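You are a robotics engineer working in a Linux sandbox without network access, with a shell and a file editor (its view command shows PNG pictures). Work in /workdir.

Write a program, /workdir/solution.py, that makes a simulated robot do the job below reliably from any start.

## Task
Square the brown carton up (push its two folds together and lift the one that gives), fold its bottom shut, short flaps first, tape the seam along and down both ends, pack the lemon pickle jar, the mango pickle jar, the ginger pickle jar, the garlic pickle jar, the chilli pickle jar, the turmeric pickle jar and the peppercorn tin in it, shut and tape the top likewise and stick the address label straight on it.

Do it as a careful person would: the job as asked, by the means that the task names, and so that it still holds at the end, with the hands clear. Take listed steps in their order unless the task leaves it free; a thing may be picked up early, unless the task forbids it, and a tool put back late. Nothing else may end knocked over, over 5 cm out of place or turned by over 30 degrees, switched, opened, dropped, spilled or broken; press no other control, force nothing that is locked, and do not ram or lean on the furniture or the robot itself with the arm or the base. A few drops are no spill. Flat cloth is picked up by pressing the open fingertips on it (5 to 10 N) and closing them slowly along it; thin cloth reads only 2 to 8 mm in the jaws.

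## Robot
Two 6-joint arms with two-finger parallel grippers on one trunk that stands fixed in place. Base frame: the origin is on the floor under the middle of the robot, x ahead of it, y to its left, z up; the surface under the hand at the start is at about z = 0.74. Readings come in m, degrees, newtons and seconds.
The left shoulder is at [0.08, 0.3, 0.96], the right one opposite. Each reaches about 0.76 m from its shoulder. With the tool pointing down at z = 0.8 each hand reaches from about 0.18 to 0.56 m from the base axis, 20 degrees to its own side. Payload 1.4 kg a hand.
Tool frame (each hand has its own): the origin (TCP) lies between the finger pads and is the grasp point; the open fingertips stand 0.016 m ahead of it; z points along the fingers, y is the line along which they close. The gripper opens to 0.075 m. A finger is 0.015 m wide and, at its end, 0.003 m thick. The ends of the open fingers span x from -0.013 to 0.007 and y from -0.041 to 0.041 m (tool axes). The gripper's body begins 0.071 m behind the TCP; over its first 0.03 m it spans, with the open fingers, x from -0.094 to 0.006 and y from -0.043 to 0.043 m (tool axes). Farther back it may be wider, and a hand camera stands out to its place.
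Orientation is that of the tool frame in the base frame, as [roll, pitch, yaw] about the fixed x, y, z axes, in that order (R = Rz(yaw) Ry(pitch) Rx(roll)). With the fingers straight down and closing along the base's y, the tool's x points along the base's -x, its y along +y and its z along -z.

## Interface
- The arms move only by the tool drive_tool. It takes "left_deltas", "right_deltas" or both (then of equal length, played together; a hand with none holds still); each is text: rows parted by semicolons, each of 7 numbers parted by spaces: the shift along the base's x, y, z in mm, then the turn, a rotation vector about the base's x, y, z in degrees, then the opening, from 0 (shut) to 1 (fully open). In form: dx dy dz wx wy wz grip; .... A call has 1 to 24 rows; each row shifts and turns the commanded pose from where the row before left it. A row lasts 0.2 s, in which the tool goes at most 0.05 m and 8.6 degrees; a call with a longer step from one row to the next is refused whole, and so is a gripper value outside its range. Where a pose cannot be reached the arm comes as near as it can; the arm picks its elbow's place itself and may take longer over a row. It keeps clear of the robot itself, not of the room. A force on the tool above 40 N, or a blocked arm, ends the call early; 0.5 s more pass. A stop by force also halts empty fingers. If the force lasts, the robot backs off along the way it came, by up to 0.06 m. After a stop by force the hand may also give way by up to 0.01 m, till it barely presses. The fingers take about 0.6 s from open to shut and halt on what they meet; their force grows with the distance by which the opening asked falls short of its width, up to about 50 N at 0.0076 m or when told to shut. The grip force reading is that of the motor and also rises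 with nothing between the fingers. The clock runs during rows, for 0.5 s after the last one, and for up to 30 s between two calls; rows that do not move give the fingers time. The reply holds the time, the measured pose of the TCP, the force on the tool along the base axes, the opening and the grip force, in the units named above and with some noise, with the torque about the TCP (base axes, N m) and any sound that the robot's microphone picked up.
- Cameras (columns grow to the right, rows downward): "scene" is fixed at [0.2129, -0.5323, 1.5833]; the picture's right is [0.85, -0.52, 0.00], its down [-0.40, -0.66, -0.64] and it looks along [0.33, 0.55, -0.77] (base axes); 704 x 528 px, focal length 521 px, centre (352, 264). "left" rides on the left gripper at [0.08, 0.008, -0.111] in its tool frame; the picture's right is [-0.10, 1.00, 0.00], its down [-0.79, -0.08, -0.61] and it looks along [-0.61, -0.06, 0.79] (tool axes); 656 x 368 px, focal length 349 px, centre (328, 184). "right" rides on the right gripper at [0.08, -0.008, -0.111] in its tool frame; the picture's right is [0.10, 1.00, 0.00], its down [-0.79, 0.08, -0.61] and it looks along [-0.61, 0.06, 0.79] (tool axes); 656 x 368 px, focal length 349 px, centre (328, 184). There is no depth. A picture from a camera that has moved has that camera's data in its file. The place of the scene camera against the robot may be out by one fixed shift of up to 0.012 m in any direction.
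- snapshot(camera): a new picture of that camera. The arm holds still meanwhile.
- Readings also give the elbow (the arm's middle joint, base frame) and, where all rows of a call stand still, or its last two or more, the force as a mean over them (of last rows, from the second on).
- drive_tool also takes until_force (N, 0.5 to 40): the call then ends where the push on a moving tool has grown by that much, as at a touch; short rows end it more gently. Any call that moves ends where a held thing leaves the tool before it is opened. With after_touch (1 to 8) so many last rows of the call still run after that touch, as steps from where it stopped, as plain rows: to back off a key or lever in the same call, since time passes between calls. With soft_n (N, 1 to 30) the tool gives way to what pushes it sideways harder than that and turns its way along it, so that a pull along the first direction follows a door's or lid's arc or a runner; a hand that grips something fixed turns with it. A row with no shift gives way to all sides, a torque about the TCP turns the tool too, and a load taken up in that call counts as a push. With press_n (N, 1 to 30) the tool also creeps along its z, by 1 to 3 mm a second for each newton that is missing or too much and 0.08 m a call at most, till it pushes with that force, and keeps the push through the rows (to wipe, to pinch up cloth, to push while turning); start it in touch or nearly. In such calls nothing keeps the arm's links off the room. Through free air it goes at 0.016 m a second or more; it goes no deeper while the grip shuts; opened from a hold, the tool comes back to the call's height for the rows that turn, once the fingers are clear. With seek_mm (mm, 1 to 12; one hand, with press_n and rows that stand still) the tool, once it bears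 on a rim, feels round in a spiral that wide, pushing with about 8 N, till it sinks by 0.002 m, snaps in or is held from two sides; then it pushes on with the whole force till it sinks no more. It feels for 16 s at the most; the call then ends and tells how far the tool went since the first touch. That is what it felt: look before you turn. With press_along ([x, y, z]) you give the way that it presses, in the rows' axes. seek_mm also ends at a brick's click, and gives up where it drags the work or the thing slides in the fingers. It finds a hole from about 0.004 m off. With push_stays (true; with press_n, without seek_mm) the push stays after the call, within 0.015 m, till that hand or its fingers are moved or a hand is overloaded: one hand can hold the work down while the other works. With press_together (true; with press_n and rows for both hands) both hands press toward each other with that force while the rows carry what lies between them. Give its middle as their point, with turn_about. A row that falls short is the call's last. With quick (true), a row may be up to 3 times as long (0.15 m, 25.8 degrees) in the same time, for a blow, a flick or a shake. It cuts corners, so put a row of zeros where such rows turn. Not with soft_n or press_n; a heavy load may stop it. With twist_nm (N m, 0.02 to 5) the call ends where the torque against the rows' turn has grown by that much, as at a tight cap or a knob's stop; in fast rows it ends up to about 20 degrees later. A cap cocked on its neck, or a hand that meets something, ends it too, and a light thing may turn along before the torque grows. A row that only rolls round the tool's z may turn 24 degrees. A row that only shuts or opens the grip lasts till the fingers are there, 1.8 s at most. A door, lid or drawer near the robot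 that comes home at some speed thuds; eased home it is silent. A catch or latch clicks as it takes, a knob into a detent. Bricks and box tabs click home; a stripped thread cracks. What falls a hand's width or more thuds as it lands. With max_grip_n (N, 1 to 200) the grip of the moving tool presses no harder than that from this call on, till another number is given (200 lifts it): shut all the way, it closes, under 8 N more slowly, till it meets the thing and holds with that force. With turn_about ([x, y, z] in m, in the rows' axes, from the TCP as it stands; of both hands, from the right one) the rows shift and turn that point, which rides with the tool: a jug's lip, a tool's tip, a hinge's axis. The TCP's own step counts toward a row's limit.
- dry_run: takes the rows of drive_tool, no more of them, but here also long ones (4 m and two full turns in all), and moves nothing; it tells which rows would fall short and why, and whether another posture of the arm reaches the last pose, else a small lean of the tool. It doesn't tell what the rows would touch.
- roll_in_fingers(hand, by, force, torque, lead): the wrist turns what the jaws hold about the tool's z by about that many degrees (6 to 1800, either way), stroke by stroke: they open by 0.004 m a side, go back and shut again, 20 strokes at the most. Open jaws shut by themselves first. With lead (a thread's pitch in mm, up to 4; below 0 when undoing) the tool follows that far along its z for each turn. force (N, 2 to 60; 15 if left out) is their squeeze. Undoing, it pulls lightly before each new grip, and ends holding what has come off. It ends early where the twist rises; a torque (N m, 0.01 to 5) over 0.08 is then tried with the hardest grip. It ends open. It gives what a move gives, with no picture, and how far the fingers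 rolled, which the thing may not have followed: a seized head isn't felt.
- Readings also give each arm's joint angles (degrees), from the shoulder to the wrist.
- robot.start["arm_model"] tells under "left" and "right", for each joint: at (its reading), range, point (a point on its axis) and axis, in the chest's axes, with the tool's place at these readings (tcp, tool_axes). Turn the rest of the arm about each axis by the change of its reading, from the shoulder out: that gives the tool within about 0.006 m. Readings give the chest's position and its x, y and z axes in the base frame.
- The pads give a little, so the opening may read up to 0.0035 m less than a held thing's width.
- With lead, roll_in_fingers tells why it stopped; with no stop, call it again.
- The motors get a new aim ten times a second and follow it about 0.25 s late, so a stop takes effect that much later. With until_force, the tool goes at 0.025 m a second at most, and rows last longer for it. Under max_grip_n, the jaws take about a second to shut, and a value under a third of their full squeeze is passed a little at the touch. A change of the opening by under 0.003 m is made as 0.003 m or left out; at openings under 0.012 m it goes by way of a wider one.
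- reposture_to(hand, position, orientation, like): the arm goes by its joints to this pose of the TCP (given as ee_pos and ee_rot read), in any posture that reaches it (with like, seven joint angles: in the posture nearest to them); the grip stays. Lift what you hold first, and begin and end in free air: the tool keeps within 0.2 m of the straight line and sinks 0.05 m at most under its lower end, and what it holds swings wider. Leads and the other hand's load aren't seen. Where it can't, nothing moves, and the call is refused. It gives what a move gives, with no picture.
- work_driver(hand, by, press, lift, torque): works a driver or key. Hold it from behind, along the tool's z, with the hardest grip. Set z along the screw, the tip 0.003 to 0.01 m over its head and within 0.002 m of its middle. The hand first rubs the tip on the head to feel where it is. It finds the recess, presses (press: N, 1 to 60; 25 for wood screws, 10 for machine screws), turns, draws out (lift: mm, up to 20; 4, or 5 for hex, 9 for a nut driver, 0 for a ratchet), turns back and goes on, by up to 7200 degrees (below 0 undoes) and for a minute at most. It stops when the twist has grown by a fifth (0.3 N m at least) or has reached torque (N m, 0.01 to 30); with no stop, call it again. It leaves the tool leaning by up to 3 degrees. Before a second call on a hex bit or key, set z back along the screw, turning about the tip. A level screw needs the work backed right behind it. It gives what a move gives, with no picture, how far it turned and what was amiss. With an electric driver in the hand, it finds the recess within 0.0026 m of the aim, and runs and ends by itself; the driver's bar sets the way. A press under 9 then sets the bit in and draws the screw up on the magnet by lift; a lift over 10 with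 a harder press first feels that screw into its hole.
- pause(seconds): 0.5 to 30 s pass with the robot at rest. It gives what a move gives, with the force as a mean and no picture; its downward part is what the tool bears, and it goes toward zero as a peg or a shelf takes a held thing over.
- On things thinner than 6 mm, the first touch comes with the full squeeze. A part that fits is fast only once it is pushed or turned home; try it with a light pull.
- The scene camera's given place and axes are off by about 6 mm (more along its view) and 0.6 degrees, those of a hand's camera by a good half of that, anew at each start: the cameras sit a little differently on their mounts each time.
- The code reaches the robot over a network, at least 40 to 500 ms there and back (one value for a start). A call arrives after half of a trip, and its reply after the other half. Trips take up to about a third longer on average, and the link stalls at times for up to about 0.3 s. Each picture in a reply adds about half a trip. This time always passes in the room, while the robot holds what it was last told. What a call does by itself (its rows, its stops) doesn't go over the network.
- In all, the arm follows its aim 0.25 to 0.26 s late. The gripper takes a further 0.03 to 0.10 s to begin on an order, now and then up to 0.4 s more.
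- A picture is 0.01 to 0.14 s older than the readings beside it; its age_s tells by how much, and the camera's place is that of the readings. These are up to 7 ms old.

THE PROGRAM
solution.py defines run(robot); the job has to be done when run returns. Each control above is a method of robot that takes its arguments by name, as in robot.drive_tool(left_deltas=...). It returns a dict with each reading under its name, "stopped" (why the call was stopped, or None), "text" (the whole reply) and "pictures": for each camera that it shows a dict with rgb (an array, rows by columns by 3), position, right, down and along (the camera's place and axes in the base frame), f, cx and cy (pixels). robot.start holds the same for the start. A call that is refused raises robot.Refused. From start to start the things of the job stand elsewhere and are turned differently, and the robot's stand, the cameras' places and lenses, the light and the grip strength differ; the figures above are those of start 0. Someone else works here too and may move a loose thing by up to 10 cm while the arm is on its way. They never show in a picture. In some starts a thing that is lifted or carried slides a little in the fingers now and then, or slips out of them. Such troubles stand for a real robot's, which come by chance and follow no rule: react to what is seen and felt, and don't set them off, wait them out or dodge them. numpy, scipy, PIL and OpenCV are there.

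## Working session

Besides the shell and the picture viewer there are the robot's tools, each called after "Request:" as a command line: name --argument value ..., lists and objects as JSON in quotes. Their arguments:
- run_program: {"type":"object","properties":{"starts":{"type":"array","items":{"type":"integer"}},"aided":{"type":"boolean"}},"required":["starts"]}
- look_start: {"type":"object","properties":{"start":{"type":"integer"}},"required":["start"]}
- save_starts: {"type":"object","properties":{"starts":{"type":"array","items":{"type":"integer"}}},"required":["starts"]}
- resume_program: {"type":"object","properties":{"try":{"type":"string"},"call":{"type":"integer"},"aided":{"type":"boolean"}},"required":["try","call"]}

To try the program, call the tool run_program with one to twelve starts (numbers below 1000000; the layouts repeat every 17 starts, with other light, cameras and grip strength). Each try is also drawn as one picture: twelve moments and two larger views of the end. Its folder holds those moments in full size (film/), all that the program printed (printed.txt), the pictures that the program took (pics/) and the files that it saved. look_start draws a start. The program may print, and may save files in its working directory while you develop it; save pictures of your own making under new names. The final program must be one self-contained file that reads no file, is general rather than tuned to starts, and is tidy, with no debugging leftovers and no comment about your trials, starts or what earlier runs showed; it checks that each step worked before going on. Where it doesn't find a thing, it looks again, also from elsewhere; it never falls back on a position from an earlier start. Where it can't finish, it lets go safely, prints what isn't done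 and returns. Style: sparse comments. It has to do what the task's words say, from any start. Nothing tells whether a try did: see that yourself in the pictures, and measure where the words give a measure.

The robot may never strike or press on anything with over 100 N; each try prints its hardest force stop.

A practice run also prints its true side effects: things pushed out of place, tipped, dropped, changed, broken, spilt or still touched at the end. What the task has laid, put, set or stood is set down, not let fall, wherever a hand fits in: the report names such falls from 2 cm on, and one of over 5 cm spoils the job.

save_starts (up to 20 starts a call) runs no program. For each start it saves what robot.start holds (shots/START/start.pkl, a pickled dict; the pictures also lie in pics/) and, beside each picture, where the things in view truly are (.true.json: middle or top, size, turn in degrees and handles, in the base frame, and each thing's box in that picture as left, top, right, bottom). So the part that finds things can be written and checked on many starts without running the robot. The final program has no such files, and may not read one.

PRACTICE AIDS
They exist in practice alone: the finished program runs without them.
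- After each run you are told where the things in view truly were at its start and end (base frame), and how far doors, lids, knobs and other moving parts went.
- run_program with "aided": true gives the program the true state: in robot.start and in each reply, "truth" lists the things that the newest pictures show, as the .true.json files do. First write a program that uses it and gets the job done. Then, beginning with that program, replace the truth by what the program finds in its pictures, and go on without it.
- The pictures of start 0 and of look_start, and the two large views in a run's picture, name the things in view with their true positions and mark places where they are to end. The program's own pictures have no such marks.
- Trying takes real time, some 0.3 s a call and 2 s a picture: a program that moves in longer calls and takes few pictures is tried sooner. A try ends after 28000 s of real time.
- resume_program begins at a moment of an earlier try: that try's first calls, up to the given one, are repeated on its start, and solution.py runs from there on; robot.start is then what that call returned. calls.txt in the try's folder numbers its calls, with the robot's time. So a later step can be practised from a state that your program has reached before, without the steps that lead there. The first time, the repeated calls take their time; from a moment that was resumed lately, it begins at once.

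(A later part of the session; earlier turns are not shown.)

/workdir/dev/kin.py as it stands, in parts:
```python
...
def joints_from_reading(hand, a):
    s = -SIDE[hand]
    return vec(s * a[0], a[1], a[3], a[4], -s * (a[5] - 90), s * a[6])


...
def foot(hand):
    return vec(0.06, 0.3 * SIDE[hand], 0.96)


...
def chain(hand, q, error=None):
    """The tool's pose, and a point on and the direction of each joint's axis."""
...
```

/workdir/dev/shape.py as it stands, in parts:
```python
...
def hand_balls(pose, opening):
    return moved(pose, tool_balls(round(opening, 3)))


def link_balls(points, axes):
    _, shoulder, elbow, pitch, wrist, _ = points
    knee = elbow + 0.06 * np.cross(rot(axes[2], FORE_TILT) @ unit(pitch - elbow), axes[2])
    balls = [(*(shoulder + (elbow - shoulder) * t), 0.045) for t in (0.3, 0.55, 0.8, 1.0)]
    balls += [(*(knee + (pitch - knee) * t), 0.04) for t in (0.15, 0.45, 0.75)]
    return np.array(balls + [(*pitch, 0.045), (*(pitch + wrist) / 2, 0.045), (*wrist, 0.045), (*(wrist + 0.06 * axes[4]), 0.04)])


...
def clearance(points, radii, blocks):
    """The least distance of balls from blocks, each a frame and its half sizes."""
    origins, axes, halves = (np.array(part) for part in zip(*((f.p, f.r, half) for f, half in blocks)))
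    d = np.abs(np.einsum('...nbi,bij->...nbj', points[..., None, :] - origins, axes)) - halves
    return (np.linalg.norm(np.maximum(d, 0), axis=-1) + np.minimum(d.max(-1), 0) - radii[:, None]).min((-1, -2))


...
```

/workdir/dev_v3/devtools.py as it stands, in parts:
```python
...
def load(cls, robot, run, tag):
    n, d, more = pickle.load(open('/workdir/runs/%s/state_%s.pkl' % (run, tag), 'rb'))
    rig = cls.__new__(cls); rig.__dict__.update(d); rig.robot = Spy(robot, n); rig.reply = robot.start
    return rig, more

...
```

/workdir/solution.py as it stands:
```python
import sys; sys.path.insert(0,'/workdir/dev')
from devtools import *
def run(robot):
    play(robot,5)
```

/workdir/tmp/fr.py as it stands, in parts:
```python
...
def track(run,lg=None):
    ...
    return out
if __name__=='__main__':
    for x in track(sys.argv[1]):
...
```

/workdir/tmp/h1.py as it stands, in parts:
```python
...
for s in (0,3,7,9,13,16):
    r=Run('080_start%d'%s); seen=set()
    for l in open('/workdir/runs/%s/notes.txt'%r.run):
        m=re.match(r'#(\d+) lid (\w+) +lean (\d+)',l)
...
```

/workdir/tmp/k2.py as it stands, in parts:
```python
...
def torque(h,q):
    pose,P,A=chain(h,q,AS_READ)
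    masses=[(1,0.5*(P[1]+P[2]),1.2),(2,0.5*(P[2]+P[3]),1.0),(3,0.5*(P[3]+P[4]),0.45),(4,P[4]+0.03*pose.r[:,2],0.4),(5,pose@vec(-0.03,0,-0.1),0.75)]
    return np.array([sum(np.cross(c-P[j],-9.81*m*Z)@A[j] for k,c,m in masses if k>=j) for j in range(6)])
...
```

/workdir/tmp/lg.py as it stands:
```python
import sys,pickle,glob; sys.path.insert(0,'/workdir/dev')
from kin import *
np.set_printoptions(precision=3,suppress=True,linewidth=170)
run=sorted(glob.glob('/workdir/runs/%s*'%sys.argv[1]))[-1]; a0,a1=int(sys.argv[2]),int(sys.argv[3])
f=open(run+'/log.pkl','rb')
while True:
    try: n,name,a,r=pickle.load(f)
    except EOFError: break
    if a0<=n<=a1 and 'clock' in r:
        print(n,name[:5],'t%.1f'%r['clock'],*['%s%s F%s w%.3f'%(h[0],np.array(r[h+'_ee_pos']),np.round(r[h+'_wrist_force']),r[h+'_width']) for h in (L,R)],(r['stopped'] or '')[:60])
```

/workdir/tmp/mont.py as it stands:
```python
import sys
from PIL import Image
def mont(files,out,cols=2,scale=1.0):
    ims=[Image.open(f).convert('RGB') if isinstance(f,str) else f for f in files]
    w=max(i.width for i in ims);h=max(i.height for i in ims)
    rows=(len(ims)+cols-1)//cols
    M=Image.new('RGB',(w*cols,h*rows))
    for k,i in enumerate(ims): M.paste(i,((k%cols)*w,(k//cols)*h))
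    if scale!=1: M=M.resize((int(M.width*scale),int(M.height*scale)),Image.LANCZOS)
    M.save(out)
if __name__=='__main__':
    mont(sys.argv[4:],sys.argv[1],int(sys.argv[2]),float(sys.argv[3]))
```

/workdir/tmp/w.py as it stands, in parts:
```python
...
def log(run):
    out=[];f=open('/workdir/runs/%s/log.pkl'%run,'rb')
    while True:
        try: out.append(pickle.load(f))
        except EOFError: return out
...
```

```bash
cd /workdir/tmp; cat > fr2.py <<'E'
from fr import *
def samples(run):
    out=[];end=9999
    for l in open('/workdir/runs/%s/notes.txt'%run):
        if ' level ' in l: end=int(l[1:].split()[0])-1; break
    for x in track(run):
        if x['n']>=end or x['short'] or 0.003<x['w']<0.06: continue
        qs=x['qs']; d=np.diff(qs,axis=0); tau=torque(x['h'],x['q']); still=np.abs(d[-1]).max()<0.01
        for j in range(6):
            back=qs[-1,j]-qs[::-1,j]; k=np.argmax(np.abs(back)>4)
            if np.abs(back).max()>4 and (back[:k+1]*np.sign(back[k])>-0.05).all(): out.append((x['h']==L,j,np.sign(back[k]),tau[j],qs[-1,j]-x['q'][j],still,x['n'],tau[1]))
    return np.array(out)
if __name__=='__main__':
  S={run:samples(run) for run in ['081_start%d'%s for s in (0,3,7,9,13,16)]+['080_start%d'%s for s in (0,3,7,9,13,16)]}
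  pickle.dump(S,open('fr2.pkl','wb'))
  A=np.vstack(list(S.values()))
  for j in range(6):
    a=A[A[:,1]==j]; M=np.column_stack([a[:,2],a[:,2]*np.abs(a[:,3]),np.ones(len(a)),a[:,3]]); c=np.linalg.lstsq(M,a[:,4],rcond=None)[0]
    print('joint',j+1,len(a),c,'raw rms %.2f res %.2f'%(np.sqrt(np.mean(a[:,4]**2)),np.std(a[:,4]-M@c)))
    for run in list(S)[:6]:
        o=[]
        for h in (1,0):
            b=np.vstack([S[run],S[run.replace('081','080')]]); b=b[(b[:,1]==j)&(b[:,0]==h)]; f=b[:,2]*(c[0]+c[1]*np.abs(b[:,3])); k=np.linalg.lstsq(np.column_stack([f,np.ones(len(b))]),b[:,4],rcond=None)[0]
            o.append('%.2f%+.2f(%.2f)'%(*k,np.std(b[:,4]-k[0]*f-k[1])))
        print('   ',run[9:],*o,end=' |')
    print()
E
python fr2.py
```

```text
joint 1 819 [0.242 0.    0.002 0.   ] raw rms 0.36 res 0.27
    0 1.04+0.01(0.35) 1.14+0.18(0.17) |    3 0.97+0.01(0.22) 1.08+0.02(0.15) |    7 1.05-0.08(0.19) 0.63+0.15(0.10) |    9 0.99+0.03(0.31) 0.66+0.14(0.15) |    13 1.09-0.08(0.41) 0.37+0.06(0.12) |    16 1.10+0.04(0.26) 1.38-0.11(0.22) |
joint 2 855 [ 0.03   0.075  0.101 -0.017] raw rms 0.77 res 0.39
    0 1.00-0.02(0.43) 0.70+0.04(0.26) |    3 1.09-0.12(0.31) 1.20+0.05(0.25) |    7 0.88+0.13(0.34) 0.76-0.11(0.30) |    9 0.97-0.12(0.43) 1.06+0.08(0.50) |    13 0.98-0.15(0.32) 1.01-0.01(0.13) |    16 0.95-0.03(0.46) 1.21-0.21(0.29) |
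joint 3 1030 [-0.089  0.118  0.757 -0.158] raw rms 0.82 res 0.63
    0 1.26-0.01(0.63) 0.53+0.09(0.48) |    3 0.92+0.01(0.50) 1.19-0.30(0.43) |    7 0.69-0.20(0.50) 0.42+0.15(0.29) |    9 1.25-0.08(0.73) 0.92-0.22(0.88) |    13 1.07+0.08(0.55) 1.17-0.10(0.29) |    16 0.98-0.12(0.83) 0.69+0.06(0.43) |
joint 4 1021 [ 0.313  0.092  0.046 -0.033] raw rms 0.55 res 0.44
    0 1.32+0.02(0.48) 0.51-0.13(0.32) |    3 0.81-0.00(0.33) 1.22+0.04(0.30) |    7 1.47+0.13(0.40) 0.62-0.10(0.24) |    9 0.74+0.08(0.49) 0.65+0.00(0.51) |    13 0.63-0.01(0.36) 0.96-0.16(0.24) |    16 1.10+0.09(0.50) 0.18-0.04(0.54) |
joint 5 914 [ 0.39   0.319 -0.049 -0.354] raw rms 0.53 res 0.17
    0 1.14+0.02(0.12) 1.19-0.05(0.15) |    3 0.87+0.01(0.15) 1.36+0.10(0.14) |    7 1.38-0.15(0.19) 0.97+0.03(0.14) |    9 1.13-0.00(0.17) 1.20-0.02(0.11) |    13 1.06+0.02(0.13) 1.07+0.10(0.11) |    16 1.11-0.01(0.13) 1.26+0.02(0.15) |
joint 6 965 [ 0.366  0.298  0.015 -0.451] raw rms 0.47 res 0.28
    0 1.00+0.03(0.38) 1.26+0.10(0.13) |    3 0.97+0.03(0.23) 1.19+0.05(0.15) |    7 0.99-0.05(0.24) 1.27+0.12(0.26) |    9 0.87+0.06(0.29) 0.64+0.16(0.25) |    13 1.23-0.01(0.21) 1.15+0.09(0.28) |    16 1.04+0.06(0.27) 1.11-0.16(0.31) |
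```

```bash
cd /workdir/tmp; cat > fr3.py <<'E'
import pickle,numpy as np,cv2
S=pickle.load(open('fr2.pkl','rb')); img=np.full((700,1200,3),255,np.uint8)
cols=[(255,0,0),(0,150,0),(0,0,255),(0,160,200),(200,0,200),(0,0,0)]
for k,(run,A) in enumerate(S.items()):
    for h,j,sg,tau,lag,still,n,t2 in A:
        j=int(j); x=(j%3)*400+int(t2/15*390); y=(j//3)*350+175-int(sg*lag*60)
        cv2.circle(img,(x,y),3,cols[k%6],-1 if sg>0 else 1)
for j in range(6):
    for v in (0,1,2): cv2.line(img,((j%3)*400,(j//3)*350+175-60*v),((j%3)*400+390,(j//3)*350+175-60*v),(160,)*3)
cv2.imwrite('m.png',img)
E
python fr3.py
```

```text
(no output)
```

View /workdir/tmp/m.png

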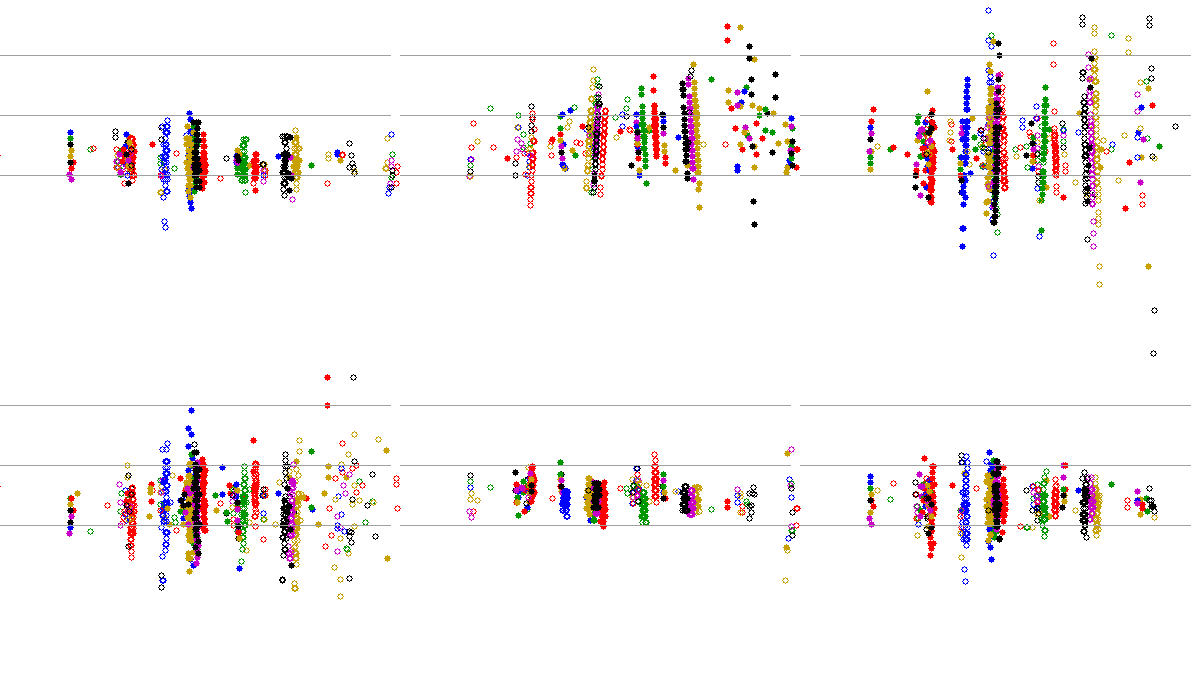

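```bash
cd /workdir/tmp; python fr.py 080_start0 30 330 l | awk 'NR>2' | cut -c1-150 | awk '{k=$4$5$6; print}' | awk 'NR%3==0' | head -40
```

```text
34 l q [ 17  28 113   4 -12  13] dq [0. 0. 0. 0. 0. 0.] lag [ 0.31  0.12 -0.33 -1.19 -0.49 -0.24] [6, 2, 3] w75
40 l q [-2 14 79 77 11 40] dq [ 19.3   2.2 -42.5  33.2  13.3  43.5] lag [ 0.35  0.51 -1.06  0.83  0.39  0.53] [1, 4, 2] w75
51 l q [-21  13 120  45  -1  -3] dq [-19.3  -2.2  42.5 -33.2 -13.3 -43.5] lag [ 0.28 -0.47  1.11 -0.68 -0.57  0.13] [-3, 1, -2] w75
61 l q [-2 15 78 78 11 40] dq [ 19.3   2.2 -42.5  33.2  13.3  43.5] lag [ 0.45 -0.09  0.54 -0.27  0.59  0.43] [-1, 4, -2] w75
72 l q [-21  14 120  44  -1  -3] dq [-19.3  -2.2  42.5 -33.2 -13.3 -43.5] lag [ 0.18 -0.87  0.21  0.42 -0.47  0.23] [-1, 0, 3] w75
82 l q [-2 14 79 78 11 40] dq [ 19.3   2.2 -42.5  33.2  13.3  43.5] lag [ 0.55  0.51 -0.56  0.03  0.69  0.53] [2, 6, 1] w75
93 l q [-21  13 120  45  -1  -3] dq [-19.3  -2.2  42.5 -33.2 -13.3 -43.5] lag [ 0.08 -0.37  0.81 -0.58 -0.37 -0.07] [-2, 0, -1] w75
103 l q [-2 14 79 78 11 40] dq [ 19.3   2.2 -42.5  33.2  13.3  43.5] lag [ 0.15  0.91 -0.86  0.23  0.39  0.23] [3, 2, 0] w75
114 l q [-21  13 119  45  -1  -3] dq [-19.3  -2.2  42.5 -33.2 -13.3 -43.5] lag [-0.12 -0.47  1.21 -0.48 -0.47 -0.17] [-5, 0, -2] w75
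124 l q [-2 15 78 77 11 40] dq [ 19.3   2.2 -42.5  33.2  13.3  43.5] lag [ 0.25 -0.29  0.24  0.33  0.59  0.33] [-2, 3, 1] w75
135 l q [-21  13 121  45  -1  -2] dq [-19.3  -2.2  42.5 -33.2 -13.3 -43.5] lag [-0.22 -0.37 -0.09 -0.08 -0.37 -0.27] [1, -3, 2] w75
145 l q [-2 14 78 78 11 40] dq [ 19.3   2.2 -42.5  33.2  13.3  43.5] lag [ 0.25  0.31 -0.36  0.23  0.59  0.23] [1, 3, 1] w75
156 l q [-20  14 120  45  -1  -2] dq [-19.3  -2.2  42.5 -33.2 -13.3 -43.5] lag [-0.82 -1.17  1.11 -0.68 -0.57 -0.97] [-4, -5, 1] w75
166 l q [-2 14 80 76 11 40] dq [ 19.3   2.2 -42.5  33.2  13.3  43.5] lag [ 0.15  0.51 -1.56  1.53  0.49  0.33] [0, 2, 4] w75
174 l q [-16 -44 111  67  10  30] dq [-13.9 -55.9  41.9 -17.8  -0.9 -10.7] lag [-0.96  0.21  0.26 -0.5   0.76 -0.78] [2, -2, -1] w0
186 l q [-21  14 119  46  -1  -3] dq [-19.3  -2.2  42.5 -33.2 -13.3 -43.5] lag [-0.02 -1.07  1.52 -1.08 -0.56 -0.16] [-4, -1, -1] w75
196 l q [-2 14 79 77 11 40] dq [ 19.3   2.2 -42.5  33.2  13.3  43.5] lag [ 0.35  0.61 -1.05  0.32  0.49  0.23] [3, 3, 2] w75
207 l q [-21  13 120  45  -1  -2] dq [-19.3  -2.2  42.5 -33.2 -13.3 -43.5] lag [-0.22 -0.37  0.62 -0.78 -0.36 -0.46] [-1, -2, -1] w75
217 l q [-2 14 80 76 11 41] dq [ 19.3   2.2 -42.5  33.2  13.3  43.5] lag [-0.05  0.61 -2.15  1.92  0.69 -0.17] [0, 1, 6] w75
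228 l q [-21  14 120  45  -1  -3] dq [-19.3  -2.2  42.5 -33.2 -13.3 -43.5] lag [ 0.28 -0.87  0.92 -0.68 -0.46  0.24] [-1, 1, 1] w75
238 l q [-2 14 78 78 11 41] dq [ 19.3   2.2 -42.5  33.2  13.3  43.5] lag [-0.25  0.31 -0.05  0.02  0.59  0.13] [1, 0, -1] w75
249 l q [-20  13 122  44  -1  -2] dq [-19.3  -2.2  42.5 -33.2 -13.3 -43.5] lag [-0.82 -0.17 -0.88  0.52 -0.26 -1.06] [1, -6, 4] w75
259 l q [-2 14 79 77 11 40] dq [ 19.3   2.2 -42.5  33.2  13.3  43.5] lag [ 0.55  0.31 -0.95  0.72  0.59  0.63] [0, 5, 3] w75
270 l q [-21  14 120  45  -1  -2] dq [-19.3  -2.2  42.5 -33.2 -13.3 -43.5] lag [-0.32 -0.87  1.12 -0.48 -0.26 -0.26] [-4, -1, 0] w75
280 l q [-2 14 79 77 11 40] dq [ 19.3   2.2 -42.5  33.2  13.3  43.5] lag [ 0.25  0.71 -1.15  0.52  0.69  0.23] [2, 4, 2] w75
291 l q [-20  14 120  45  -1  -2] dq [-19.3  -2.2  42.5 -33.2 -13.3 -43.5] lag [-0.82 -0.87  0.92 -0.48 -0.46 -1.16] [-4, -5, 0] w75
301 l q [-2 14 78 78 11 40] dq [ 19.3   2.2 -42.5  33.2  13.3  43.5] lag [ 0.25  0.51  0.25 -0.58  0.59  0.53] [2, 3, -3] w75
312 l q [-21  14 119  46  -1  -3] dq [-19.3  -2.2  42.5 -33.2 -13.3 -43.5] lag [ 0.08 -0.87  1.62 -1.38 -0.46  0.24] [-3, 1, -2] w75
320 l q [-3 13 71 84 11 40] dq [-1.6 -2.3 -9.2  6.8  0.8 -0.3] lag [-0.31 -0.88 -0.71  0.43  0.47 -0.01] [-2, 0, 9] w75
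```

```bash
cd /workdir/tmp; python - <<'E'
from w import *
lg=log('081_start3')
for n,name,a,r in lg:
    if n in (72,94): print(n,{k:len(v.split(';')) if isinstance(v,str) else v for k,v in a.items()}); print(r['text'][:1100]); print(a['left_deltas'][:400])
E
python fr.py 081_start3 68 78 lr;  python fr.py 081_start3 92 95 lr; python lg.py 081_start7 116 122;  python fr.py 081_start7 116 121 lr
```

```text
72 {'left_deltas': 8, 'right_deltas': 8}
clock: 96.3
left_ee_pos: [0.2886, 0.1662, 0.7896]
left_ee_rot: [-144.6, 5.0, -147.9]
left_wrist_force: [0.1, -0.1, 2.3]
left_moment: [0.03, 0.07, 0.0]
left_width: 0.0
left_gripper_force: 44.4
left_joint angles: [9.7, 9.2, 0.0, 158.7, -16.3, 67.4, 46.1]
left_elbow: [0.121, 0.2889, 1.2213]
left hand out of reach, approached as far as the arm can: row 4 (row 4: the arm would meet the robot's body; short by 0.003 m and 0.0 degrees)
right_ee_pos: [0.4983, -0.1707, 0.8056]
right_ee_rot: [157.5, 4.4, -153.6]
right_wrist_force: [-5.7, -1.0, 0.8]
right_moment: [0.01, 0.04, 0.0]
right_width: 0.0745
right_gripper_force: 0.0
right_joint angles: [9.9, 64.0, 0.0, 48.9, 69.7, 67.2, -17.8]
right_elbow: [0.3129, -0.2561, 1.076]
left joints allow a turn about the tool's z of: [0.0, -70.0]
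right joints allow a turn about the tool's z of: [140.0, -100.0]
chest position: [-0.0001, 0.0, 0.9602]
chest axes: [[1.0, 0.0, 0.0], [0.0, 1.0, 0.0], [0.0, 0.0, 1.0]]
-0.414 0.280 -17.729 -0.008 -0.028 0.104 0.0000;-0.397 0.277 -17.743 -0.009 -0.033 0.104 0.0000;-0.384 0.275 -17.758 -0.010 -0.038 0.104 0.0000;-0.377 0.273 -17.770 -0.011 -0.042 0.104 0.0000;-0.378 0.274 -17.779 -0.011 -0.045 0.104 0.0000;-0.386 0.275 -17.783 -0.011 -0.046 0.104 0.0000;0.000 0.000 0.000 0.000 0.000 0.000 0.0000;0.000 0.000 0.000 0.000 0.000 0.000 0.0000
94 {'left_deltas': 16, 'right_deltas': 16}
clock: 125.6
left_ee_pos: [0.2029, 0.2437, 1.073]
left_ee_rot: [-140.5, 4.6, -148.3]
left_wrist_force: [-1.1, 0.0, -0.9]
left_moment: [-0.01, -0.02, -0.02]
left_width: 0.0
left_gripper_force: 44.4
left_joint angles: [-23.9, -32.3, 0.0, 114.2, 87.3, 51.5, 9.9]
left_elbow: [-0.0509, 0.2509, 1.183]
left hand out of reach, approached as far as the arm can: row 1 (row 1: joint 4 at its end (1 is at the shoulder); short by 0.008 m and 0.0 degrees)
right_ee_pos: [0.4408, -0.1055, 1.0451]
right_ee_rot: [174.9, 30.6, -149.6]
right_wrist_force: [1.2, 0.4, 0.2]
right_moment: [-0.02, -0.08, -0.06]
right_width: 0.0
right_gripper_force: 45.0
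right_joint angles: [24.5, 18.0, 0.0, 71.3, 60.7, 81.9, -5.2]
right_elbow: [0.152, -0.2579, 1.2111]
left joints allow a turn about the tool's z of: [160.0, 0.0]
right joints allow a turn about the tool's z of: [130.0, -110.0]
chest position: [-0.0001, 0.0, 0.9602]
chest axes: [[1.0, 0.0, 0.0], [0.0, 1.0, 0.0], [0.0, 0.0, 1.0]]
0.393 0.178 39.925 0.006 -0.014 -0.000 0.0000;-1.757 3.958 -4.557 5.720 -2.081 -4.840 0.0000;-0.514 4.717 -3.165 5.606 -2.245 -4.755 0.0000;0.721 5.203 -1.697 5.488 -2.397 -4.655 0.0000;1.900 5.428 -0.174 5.367 -2.537 -4.538 0.0000;2.977 5.413 1.381 5.242 -2.668 -4.404 0.0000;3.912 5.187 2.945 5.112 -2.789 -4.254 0.0000;4.675 4.784 4.494 4.977 -2.902 -4.089 0.0000;5.241 4.245 6.006 4.835 -3.006 -3
68 l q [-10  -8 152   9 -23 -46] dq [-25.1 -34.   49.1 -40.3 -25.3 -60.8] lag [-0.43 -1.12  0.43  0.1  -0.65 -0.44] [-3, -3, 4] w0
68 r q [ 10  56  48  75  23 -18] dq [ 38.6  64.5 -45.8  12.2 -14.1  71.1] lag [ 0.18  1.6  -2.34  1.24 -0.28  0.7 ] [1, 1, -2] w74
72 l q [-10   9 159 -16 -23 -46] dq [  0.2  32.5   8.1 -41.    0.2  -0.4] lag [  0.    14.49   1.49 -15.65  -0.48  -0.32] [-4, 0, -40] w0
72 r q [ 10  64  49  70  23 -18] dq [ 0.5 12.8  0.  -8.7 -0.1 -1. ] lag [ 0.53  6.27 -3.2  -1.9  -0.25 -0.36] [3, 4, -39] w74
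73 l q [-13   1 154  -4 -22 -49] dq [ -3.7 -12.7  -3.5  14.2   2.   -3.5] lag [ -0.26  10.33   2.69 -13.92   0.67  -0.67] [3, -1, -35] w0
73 r q [ 14  63  46  76  25 -15] dq [ 3.6 -4.4  0.2  5.5  3.   3.3] lag [ 0.27  2.68  0.21 -2.65  0.46 -0.06] [2, 4, -23] w74
74 l q [-14   1 152  -8 -24 -51] dq [-0.7 -0.8 -2.  -3.7 -3.4 -1.9] lag [ -0.02   9.65   2.9  -13.97  -0.58  -0.43] [3, -3, -32] w0
74 r q [ 16  63  46  78  32 -13] dq [2.8 0.4 0.6 2.  7.6 2.1] lag [ 0.34  3.44  0.59 -3.2   0.83 -0.11] [0, 5, -30] w74
76 l q [-14   0 152  -8 -24 -51] dq [ 0.4  0.3  0.6 -1.3 -0.6  0.1] lag [  0.08  10.01   3.49 -14.52  -0.56  -0.38] [0, -1, -35] w0
76 r q [ 17  61  45  81  32 -12] dq [ 0.2 -3.2  0.1  2.1 -0.2  0.4] lag [ 0.38  2.47  1.14 -3.52  0.4  -0.11] [2, 5, -26] w74
78 l q [-14   0 151 -11 -27 -52] dq [-0.4 -0.5 -1.3 -2.5 -2.2 -1.2] lag [ -0.16   9.5    2.98 -14.17  -0.45  -0.6 ] [3, -3, -32] w0
78 r q [ 19  61  45  82  37 -11] dq [1.8 0.3 0.4 1.2 4.9 1.3] lag [ 0.22  2.79  1.86 -3.42  0.91 -0.39] [-1, 3, -30] w74
92 r q [45 21 80 50 -2 17] dq [-13.5 -10.3  -2.2  11.9   5.8 -12.2] lag [-0.52  0.36  5.59 -5.74  1.14 -0.82] [1, -1, -27] w74
93 r q [31 20 71 59  5  4] dq [-14.4  -1.4  -7.2   9.4   6.2 -13.1] lag [-0.45  0.04  6.97 -5.98  0.99 -0.8 ] [1, -1, -31] w74
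94 l q [ 24 -32 114  87 -38 -10] dq [-48.9  -6.6 -20.7  -7.3  57.7  38.7] lag [-48.44 -10.7   -3.2  -20.15  57.32  39.06] [48, 51, 41] w0
94 r q [24 18 71 61  8 -5] dq [-59.  -27.2  13.5  11.1  31.  -91.7] lag [-53.27 -24.97  20.18   3.63  28.66 -83.11] [-47, -305, 60] w0
116 drive t175.4 l[0.363 0.151 0.855] F[-2.  1.  0.] w0.000 r[ 0.321 -0.252  0.879] F[ 0. -1.  2.] w0.075 
120 drive t179.4 l[0.372 0.151 0.756] F[-1.  2.  5.] w0.000 r[ 0.327 -0.25   0.772] F[-0. -2.  3.] w0.075 
121 drive t181.0 l[0.369 0.136 0.76 ] F[-0.  0.  0.] w0.000 r[ 0.326 -0.227  0.773] F[-0. -1. -0.] w0.075 stopped in row 5 (left hand): the force on the tool passed i
116 l q [ -9  30 104  46 -35  -5] dq [-15.1  11.1  -9.5  -3.4 -35.1 -15.5] lag [ 0.05  0.74 -0.47 -0.37 -0.63  0.03] [2, -2, -2] w0
116 r q [ -6   9 122  45  26   1] dq [ 22.8  15.5  31.9 -20.  -11.8  95.3] lag [ 0.53  0.61  0.44 -0.6  -0.45  0.68] [-1, 2, -4] w75
120 l q [ -9  44 107  29 -35  -5] dq [  0.5  15.2   3.5 -18.7  -0.    0.3] lag [ 0.25  1.55  0.37 -1.34 -0.23  0.4 ] [-3, 1, -10] w0
120 r q [ -5  26 130  20  26   2] dq [  0.6  17.    7.6 -24.9  -0.    0.4] lag [ 0.54  0.65  0.17 -0.24 -0.45  0.55] [-3, 2, -4] w75
```

```bash
cd /workdir/tmp; python - <<'E'
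from w import *
q=joints_from_reading(L,[9.7, 9.2, 0.0, 158.7, -16.3, 67.4, 46.1]); pose,P,A=chain(L,q)
print(P); hb=hand_balls(pose,0); ab=link_balls(P,A)
for b in np.vstack([hb[-16:],ab]): print(b,round(clearance(b[None,:3],b[3:],[TRUNK]),3), round(np.hypot(*(b[:2]-foot(L)[:2]))-b[3],3))
E
grep -rl "meet the robot" /workdir/runs/*/printed.txt /workdir/runs/*/calls.txt 2>/dev/null | head; python w.py 081_start7 3 0.65 117 118 119 122 123 124
```

```text
[[0.06  0.3   0.96 ]
 [0.08  0.297 0.96 ]
 [0.121 0.29  1.221]
 [0.23  0.271 0.994]
 [0.264 0.265 0.929]
 [0.264 0.265 0.929]]
[0.32  0.238 0.84  0.011] 0.149 0.256
[0.276 0.189 0.878 0.016] 0.1 0.227
[0.265 0.21  0.86  0.016] 0.089 0.207
[0.253 0.232 0.843 0.016] 0.077 0.189
[0.306 0.207 0.881 0.016] 0.13 0.247
[0.294 0.229 0.863 0.016] 0.118 0.229
[0.282 0.25  0.846 0.016] 0.106 0.212
[0.335 0.226 0.884 0.016] 0.159 0.269
[0.324 0.247 0.866 0.016] 0.148 0.253
[0.312 0.269 0.849 0.016] 0.136 0.238
[0.285 0.24  0.883 0.036] 0.089 0.197
[0.274 0.253 0.907 0.036] 0.079 0.183
[0.265 0.265 0.928 0.036] 0.075 0.172
[0.231 0.206 0.877 0.008] 0.063 0.188
[0.21  0.192 0.875 0.008] 0.042 0.177
[0.18  0.174 0.873 0.02 ] 0.0 0.154
[0.092 0.294 1.038 0.045] 0.103 -0.012
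[0.103 0.293 1.103 0.045] 0.168 -0.002
[0.113 0.291 1.168 0.045] 0.233 0.009
[0.121 0.29  1.221 0.045] 0.286 0.017
[0.187 0.278 1.197 0.04 ] 0.268 0.089
[0.202 0.276 1.125 0.04 ] 0.199 0.104
[0.217 0.273 1.054 0.04 ] 0.133 0.119
[0.23  0.271 0.994 0.045] 0.08 0.127
[0.247 0.268 0.961 0.045] 0.067 0.145
[0.264 0.265 0.929 0.045] 0.066 0.162
[0.316 0.256 0.957 0.04 ] 0.13 0.22
/workdir/runs/011_start6/printed.txt
/workdir/runs/060_start6/printed.txt
[117, 118, 119, 122, 123, 124]
```

View /workdir/tmp/m.png

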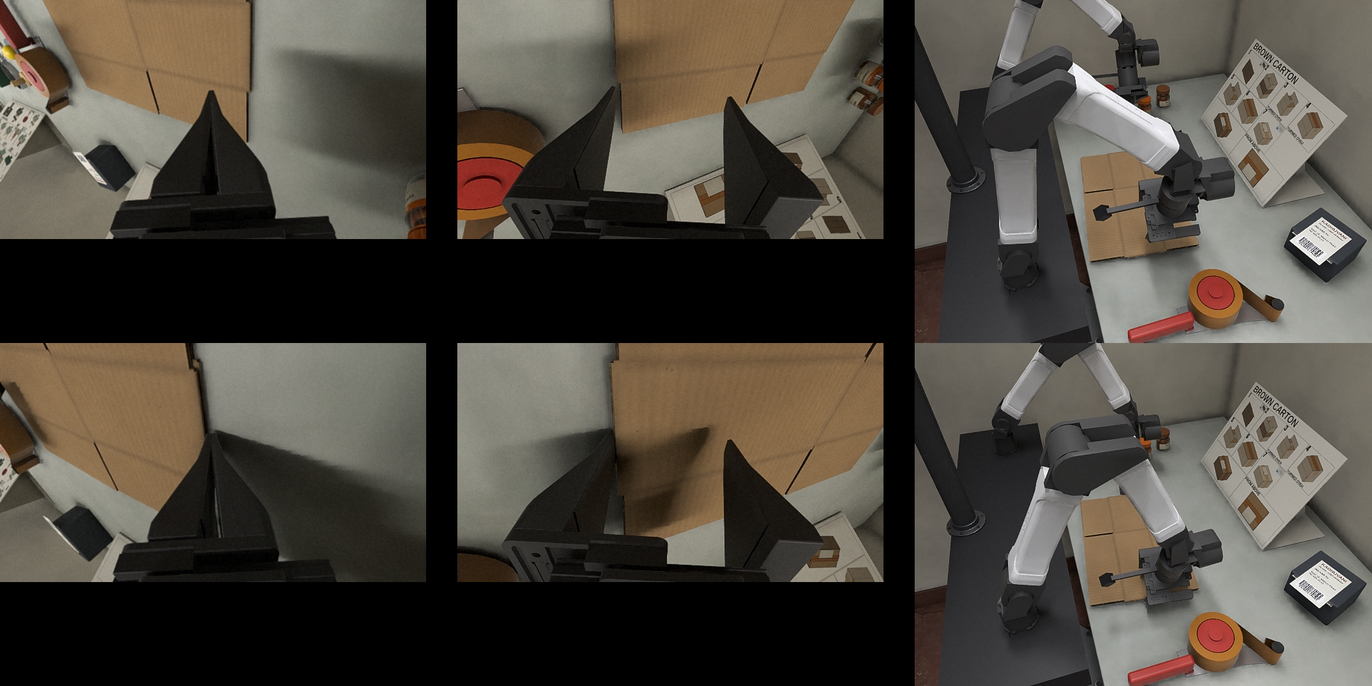

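```bash
cd /workdir/tmp; python lg.py 081_start9 195 204; python w.py 081_start9 3 0.65 181 182 183 202 203 204; grep -n "wall\|flap" /workdir/runs/01[56]_start6/printed.txt | head -20
```

```text
195 drive t264.6 l[0.246 0.292 1.112] F[-0. -1.  2.] w0.000 r[ 0.375 -0.434  0.832] F[ 1. -0. -1.] w0.053 
198 drive t267.6 l[0.356 0.061 1.033] F[-1.  2. -2.] w0.000 r[ 0.543 -0.146  1.03 ] F[-9. -2. -5.] w0.000 
199 drive t272.3 l[0.399 0.014 0.907] F[0. 2. 9.] w0.000 r[ 0.534 -0.12   0.929] F[-8. -1. 12.] w0.000 
200 drive t274.8 l[ 0.416 -0.003  0.998] F[-10.  10.  -4.] w0.000 r[ 0.493 -0.089  0.983] F[ 3. -7. -3.] w0.000 
201 drive t277.8 l[0.249 0.29  1.113] F[-0. -2.  2.] w0.000 r[ 0.409 -0.398  1.097] F[ 2. -1.  2.] w0.000 
[181, 182, 183, 202, 203, 204]
/workdir/runs/015_start6/printed.txt:15: C[0.437, 0.035, 0.742] yaw-91.0 tilt0 right_wall=2.0 back_wall=178.0 left_wall=2.0 right_bottom=-0.0 right_top=-0.0 lef
/workdir/runs/015_start6/printed.txt:19: C[0.438, 0.036, 0.742] yaw-92.0 tilt0 right_wall=2.0 back_wall=178.0 left_wall=2.0 right_top=-0.0 right_bottom=-0.0 lef
/workdir/runs/015_start6/printed.txt:24: C[0.436, 0.035, 0.746] yaw-93.0 tilt2 right_wall=2.8 left_wall=2.8 back_wall=177.2 right_top=-0.0 right_bottom=-0.0 lef
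/workdir/runs/015_start6/printed.txt:28: C[0.435, 0.035, 0.742] yaw-93.0 tilt0 right_wall=9.2 back_wall=170.8 left_wall=9.2 right_top=-0.0 right_bottom=-0.0 lef
/workdir/runs/015_start6/printed.txt:32: C[0.435, 0.035, 0.742] yaw-93.0 tilt0 right_wall=28.0 left_wall=28.0 back_wall=152.0 left_bottom=0.0 right_top=-0.0 rig
/workdir/runs/016_start6/printed.txt:3: C[0.435, 0.035, 0.742] yaw-93.0 tilt0 left_wall=42.6 back_wall=137.4 right_wall=42.6 left_bottom=0.0 left_top=0.0 right
/workdir/runs/016_start6/printed.txt:6: C[0.435, 0.035, 0.742] yaw-93.0 tilt0 left_wall=56.5 back_wall=123.5 right_wall=56.5 left_bottom=0.0 left_top=0.0 back_
/workdir/runs/016_start6/printed.txt:9: C[0.435, 0.035, 0.743] yaw-93.0 tilt0 left_wall=78.6 back_wall=101.4 left_bottom=0.0 right_wall=78.6 left_top=0.0 back_
/workdir/runs/016_start6/printed.txt:13: C[0.434, 0.035, 0.743] yaw-93.0 tilt1 left_wall=103.5 back_wall=76.5 left_bottom=0.0 right_wall=103.5 back_bottom=0.0 b
/workdir/runs/016_start6/printed.txt:17: C[0.434, 0.035, 0.743] yaw-93.0 tilt0 left_wall=78.4 back_wall=101.6 left_bottom=0.0 right_wall=78.4 left_top=0.0 back_
/workdir/runs/016_start6/printed.txt:20: C[0.435, 0.035, 0.742] yaw-93.0 tilt0 left_wall=52.8 back_wall=127.2 right_wall=52.8 left_bottom=0.0 back_top=0.0 left_
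/workdir/runs/016_start6/printed.txt:21:released  C[0.435, 0.035, 0.742] yaw-93.0 tilt0 left_wall=52.7 back_wall=127.3 right_wall=52.7 left_bottom=0.0 back_top=0.0 left_top=0.0 right_top=-0.0 back_bottom=0.0 right_botto
```

View /workdir/tmp/m.png

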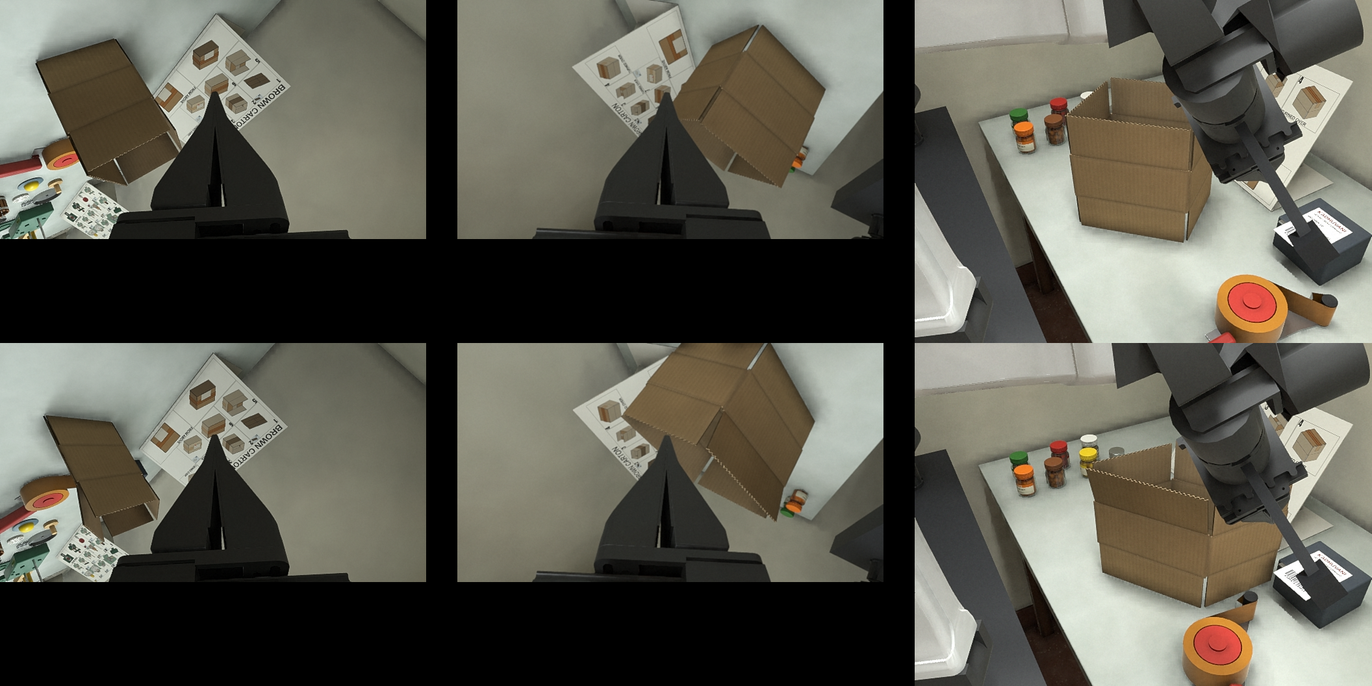

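```bash
cd /workdir/runs; for r in 017 018 019 020 029 030 035 036; do echo "-- $r"; grep -o "C\[[^]]*\]\|[a-z]*_wall=[0-9.]*\|left_bottom=[-0-9.]*\|right_bottom=[-0-9.]*" ${r}_start6/printed.txt | grep -v "back_wall\|right_wall" | tr '\n' ' ' | cut -c1-900; echo; done; cat 019_start6/solution.py | head -60; cat 036_start6/solution.py | head -60
```

```text
-- 017

-- 018

-- 019

-- 020

-- 029

-- 030

-- 035

-- 036

import sys; sys.path.insert(0,'/workdir/dev')
from motion import *
from devtools import *
def run(robot):
    g,m=load(Rig,robot,'016_start6','80'); p=m['p']
    tipr=p[R]@vec(-0.003,-0.0375,0.016)
    def at(th,lean,press):
        t=math.radians(th); r=0.16
        return p[R].turned(rot(Y,-25*(25-lean)/20)@rot(X,lean-25),tipr).shifted((0,r*(1-math.cos(t)),r*math.sin(t)-press))
    def arc(a,b,la,lb,press):
        n=max(2,int(abs(b-a)/4))
        g.go({R:[at(a+(b-a)*(i+1)/n,la+(lb-la)*(i+1)/n,press) for i in range(n)]},rest=2,speed=0.12); show(g,'th%d'%b,[R]); ang(g,'th%d'%b)
    arc(80,100,25,5,0.006); g.look(R)
    g.go({L:[g.aim[L].shifted((0,0.03,0.12)),g.aim[L].shifted((-0.05,0.12,0.22))]})
    ang(g,'left off')
    save(g,'100',p=p)
    arc(100,125,5,5,0.006); arc(125,145,5,5,0.004); g.look(R)
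    save(g,'145',p=p)
    arc(145,100,5,5,-0.005)
    g.go({R:g.aim[R].shifted((0,-0.1,0.04))}); ang(g,'free')
    g.call('pause',seconds=10); ang(g,'rest')
import sys; sys.path.insert(0,'/workdir/dev')
from job import *
from devtools import *
def run(robot):
    g,_=load(Job,robot,'035_start6','moved')
    box=rim_now(g); g.blocks={'box':(box,vec(0.115,0.085,0.085))}
    P={}
    A=((60,0.07,30),(90,0.06,28),(110,0.06,26),(135,0.054,20),(163,0.05,13))
    for h in (L,R):
        out=X*SIDE[h]
        P[h]=[loaded(h,eased(h,tip_pose(flap_frame(box,out,a)@vec(0,r,0.005),down(bearing(box.r@-out),ln)),14),-flap_frame(box,out,a).r[:,2]*np.clip((a-80)*0.08,0,6)) for a,r,ln in A]
        print([round(ik(h,p)[1]) for p in P[h]])
    g.blocks={'a%d'%i:b for i,b in enumerate(panels(box,(90,90,0,0)))}
    for h in P: g.travel({h:P[h][0]},grip={h:0})
    for k in range(3):
        g.go({h:P[h][1:] for h in P},speed=0.1,rest=1+8*(k==1)); bx(g,'in')
        g.go({h:P[h][-2::-1] for h in P},speed=0.15); bx(g,'free')
    save(g,'short')
    box=rim_now(g)
    flaps={}; seam=bearing(box.r[:,0])
    for h,axes in ((L,hand_axes(seam+155,55,0)),(R,down(seam-78,36))):
        out=-Y*SIDE[h]; along=np.sign(flap_frame(box,out,0).r[:,0]@box.r[:,0])*0.02
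        flaps[h]=(out,lambda a,along=along:vec(along,0.064,0.005),lambda a,axes=axes:axes)
        g.travel({h:eased(h,tip_pose(flap_frame(box,out,0)@vec(along,0.064,0.03),axes),14)})
    bx(g,'far'); save(g,'far')
    def rep(aim,now,push):
        bx(g,'fold %d'%aim); print('    ',[(round(now[h]),round(push[h],1),np.round(box.inv()@g.tip(h),3)[1:].tolist(),np.round(box.r.T@g.force[h])[1:].tolist()) for h in (L,R)])
    print(g.fold(box,flaps,-14,90,lambda a:np.interp(a,(0,12,90),(0,8,6)),report=rep))
    save(g,'in')
    g.go({h:[eased(h,tip_pose(flap_frame(box,o,a)@s(a),x(a)),14) for a in (70,45,25)] for h,(o,s,x) in flaps.items()},speed=0.1); bx(g,'free'); save(g,'long')
```

```bash
cd /workdir/runs; for r in 019 029 030 031 032 033 034 035; do echo "-- $r"; tail -n 7 ${r}_start6/printed.txt | cut -c1-190; done; cat 030_start6/solution.py | head -40
```

```text
-- 019
#42 t55 th145 r p[0.4397 0.0791 0.8841] err[ 16.2 -12.   36.3] 4.4deg F[-4.9 -9.2  8.1] M[-0.28  0.04  0.01] w0.0750 g0.1
th145 walls [135.0] [0.431, 0.027, 0.742] -92.0 0 bb=0.0 bt=-0.8 rb=-0.0 rt=-0.0
SAVED 145 at call 44 t 54.9
#45 t59 th100 r p[ 0.4262 -0.0056  0.9269] err[2.7 6.6 4.3] 1.4deg F[3.3 4.  3.7] M[-0.15  0.04 -0.04] w0.0750 g0.0
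th100 walls [103.5] [0.425, 0.025, 0.742] -93.0 0 bb=0.0 bt=-0.8 lb=0.0 rb=-0.0 rt=-0.0
free walls [85.2] [0.425, 0.025, 0.742] -93.0 0 bb=0.0 bt=-0.8 fb=0.4 lb=0.0 lt=1.3 rb=-0.0 rt=-0.0
rest walls [85.1] [0.425, 0.025, 0.742] -93.0 0 bb=0.0 bt=-0.8 fb=0.4 lb=0.0 lt=1.3 rb=-0.0 rt=-0.0
-- 029
   F [-0.7  0.  -0.1] [ 0.7  0.4 -0.7] [array([0., 0., 0.]), array([ 1., -1.,  1.])]
#100 fold 140 walls [44.2] c[0.377 0.014 0.793] u121 tilt90 fb=-0 ft=1 lb=0 lt=-0 rb=-0 rt=-1 
   F [-0.9  0.9 -0.1] [-4.6 -2.2 -1.1] [array([-8.,  1., -2.]), array([ 1., -1.,  5.])]
SAVED in at call 100 t 151.3
#102 free walls [44.2] c[0.379 0.017 0.788] u119 tilt95 fb=-0 ft=1 lb=0 rb=-0 rt=-1 
#103 free walls [44.2] c[0.379 0.017 0.788] u119 tilt95 fb=-0 ft=1 lb=0 rb=-0 rt=-1 
SAVED short at call 103 t 153.7
-- 030
   F [ 1.2 -0.7  3.3] [0.2 1.3 3.2] [array([ 15., -10.,  21.]), array([-1.,  9., 14.])]
#106 fold 140 walls [89.1] c[ 0.408 -0.001  0.869] u117 tilt179 bb=-1 lb=128 lt=1 rb=140 rt=-0 
   F [-2.3  0.9  1.2] [-4.6 -0.4  1.6] [array([ 14., -12.,  14.]), array([-5., 12.,  9.])]
SAVED in at call 106 t 157.7
#108 free walls [89.1] c[ 0.407 -0.003  0.869] u117 tilt180 bb=-1 fb=0 lb=68 rb=76 
#109 free walls [89.1] c[ 0.407 -0.003  0.869] u117 tilt180 bb=-1 fb=0 lb=68 rb=76 
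SAVED short at call 109 t 160.1
-- 031
    ~~~~^^^^^^^^^^^^^^^^^^^^
  File "/workdir/dev/motion.py", line 123, in go
    return self.play(paths, **options)
           ~~~~~~~~~^^^^^^^^^^^^^^^^^^
  File "/workdir/dev/motion.py", line 70, in play
    raise Trouble('the %s hand cannot reach %s %s' % (h, pose, np.round(q)))
motion.Trouble: the right hand cannot reach Pose([ 0.4451 -0.086   0.8722], z[ 0.035  0.604 -0.796] x[ 0.865 -0.418 -0.279]) [  21.   22.  109.   31.   33. -123.]
-- 032
#135 fold 70 walls [89.7] c[ 0.399 -0.013  0.869] u121 tilt179 bb=6 fb=77 ft=8 lb=89 rb=89 
   F [2.2 3.3 2.6] [-4.2 -2.3  5.6] [array([44., 13., 14.]), array([ -4., -12.,  16.])]
#137 fold 88 walls [89.3] c[ 0.393 -0.016  0.869] u122 tilt179 bb=1 fb=90 ft=8 lb=90 rb=90 
   F [5.  3.8 2.2] [-3.2 -0.9  8.5] [array([38., 13., 11.]), array([ 2., -5., 26.])]
SAVED in at call 137 t 198.5
#139 free walls [88.5] c[ 0.38  -0.02   0.869] u128 tilt180 bb=1 fb=48 lb=88 rb=89 
SAVED long at call 139 t 201.3
-- 033
    ~~~~^^^^^^^^^^^^^^^^^^^^^^^^^^^^^^^^^^^^^^^^^
  File "/workdir/dev/motion.py", line 123, in go
    return self.play(paths, **options)
           ~~~~~~~~~^^^^^^^^^^^^^^^^^^
  File "/workdir/dev/motion.py", line 70, in play
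    raise Trouble('the %s hand cannot reach %s %s' % (h, pose, np.round(q)))
motion.Trouble: the right hand cannot reach Pose([ 0.4364 -0.0581  0.9742], z[-0.241  0.437 -0.867] x[ 0.406 -0.766 -0.499]) [ 27.  45.  44.  92.  30. -91.]
-- 034
#159 fold 70 walls [87.6] c[ 0.445 -0.033  0.869] u123 tilt180 bb=10 fb=5 ft=0 lb=89 rb=94 rt=-0 
   F [7.4 4.4 4.7] [-9.5 -5.2  6.6] [array([57., 19., 14.]), array([-36., -18., -10.])]
#161 fold 88 walls [87.6] c[ 0.449 -0.03   0.869] u123 tilt180 bb=15 fb=4 ft=-4 lb=89 rb=94 rt=-0 
   F [10.7  6.4  7.1] [-10.8  -5.7  16.8] [array([62., 17., 26.]), array([-32., -14.,  12.])]
SAVED in at call 161 t 233.7
#163 free walls [91.2] c[ 0.435 -0.037  0.893] u124 tilt179 bb=4 fb=2 ft=-0 lb=89 rb=94 rt=-0 
SAVED long at call 163 t 236.1
-- 035
     [(48, 1.0, [-0.044, 0.037], [-9.0, 5.0]), (31, 5.0, [0.067, 0.027], [9.0, 2.0])]
#176 fold 46 walls [87.6] c[ 0.459 -0.036  0.869] u124 tilt179 bb=53 fb=18 ft=-2 lb=89 rb=94 
     [(50, 0.8, [-0.044, 0.036], [-8.0, 5.0]), (37, 5.0, [0.066, 0.023], [14.0, 2.0])]
False
SAVED in at call 176 t 229.8
#178 free walls [87.8] c[ 0.471 -0.029  0.869] u124 tilt180 bb=34 fb=7 lb=89 rb=94 
SAVED long at call 178 t 232.4
import sys; sys.path.insert(0,'/workdir/dev')
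from job import *
from devtools import *
def run(robot):
    g,_=load(Job,robot,'029_start6','up')
    show(g); print(g.aim[L])
    box=rim_now(g); print(box); bx(g,'start')
    p=g.aim[L]; g.go({L:p.shifted(-0.03*p.r[:,2]+0.05*Z)},speed=0.1); bx(g,'clear')
    g.blocks={'box':(box,vec(0.115,0.085,0.085))}
    A=(-30,-10,10,25,40,70,100,125,140); P={}
    for h in (L,R):
        out=X*SIDE[h]
        steps=[(flap_frame(box,out,a)@vec(0,0.06,0.008),panels(box,(max(a,0),max(a,0),0,0))+[beyond(box.p,box.r@-out)]) for a in A]
        P[h]=choose(h,steps); print([describe(box,p) for p in P[h]])
        P[h]=[loaded(h,p,-flap_frame(box,out,a).r[:,2]*np.clip(a*0.06,0,2.5)) for p,a in zip(P[h],A)]
    g.jaws({L:0,R:0})
    for h in P:
        g.travel({h:P[h][0].shifted(box.r@X*SIDE[h]*0.02)}); bx(g,'far')
    save(g,'far')
    for k,a in enumerate(A):
        g.go({h:P[h][k] for h in P},speed=0.08,rest=1); bx(g,'fold %d'%a); print('   F',np.round(g.force[L],1),np.round(g.force[R],1),[np.round((g.pose[h].p-g.aim[h].p)*1000) for h in P])
    save(g,'in')
    g.go({h:P[h][3].shifted(Z*0.01) for h in (L,R)},speed=0.1); bx(g,'free'); bx(g,'free'); save(g,'short')
```

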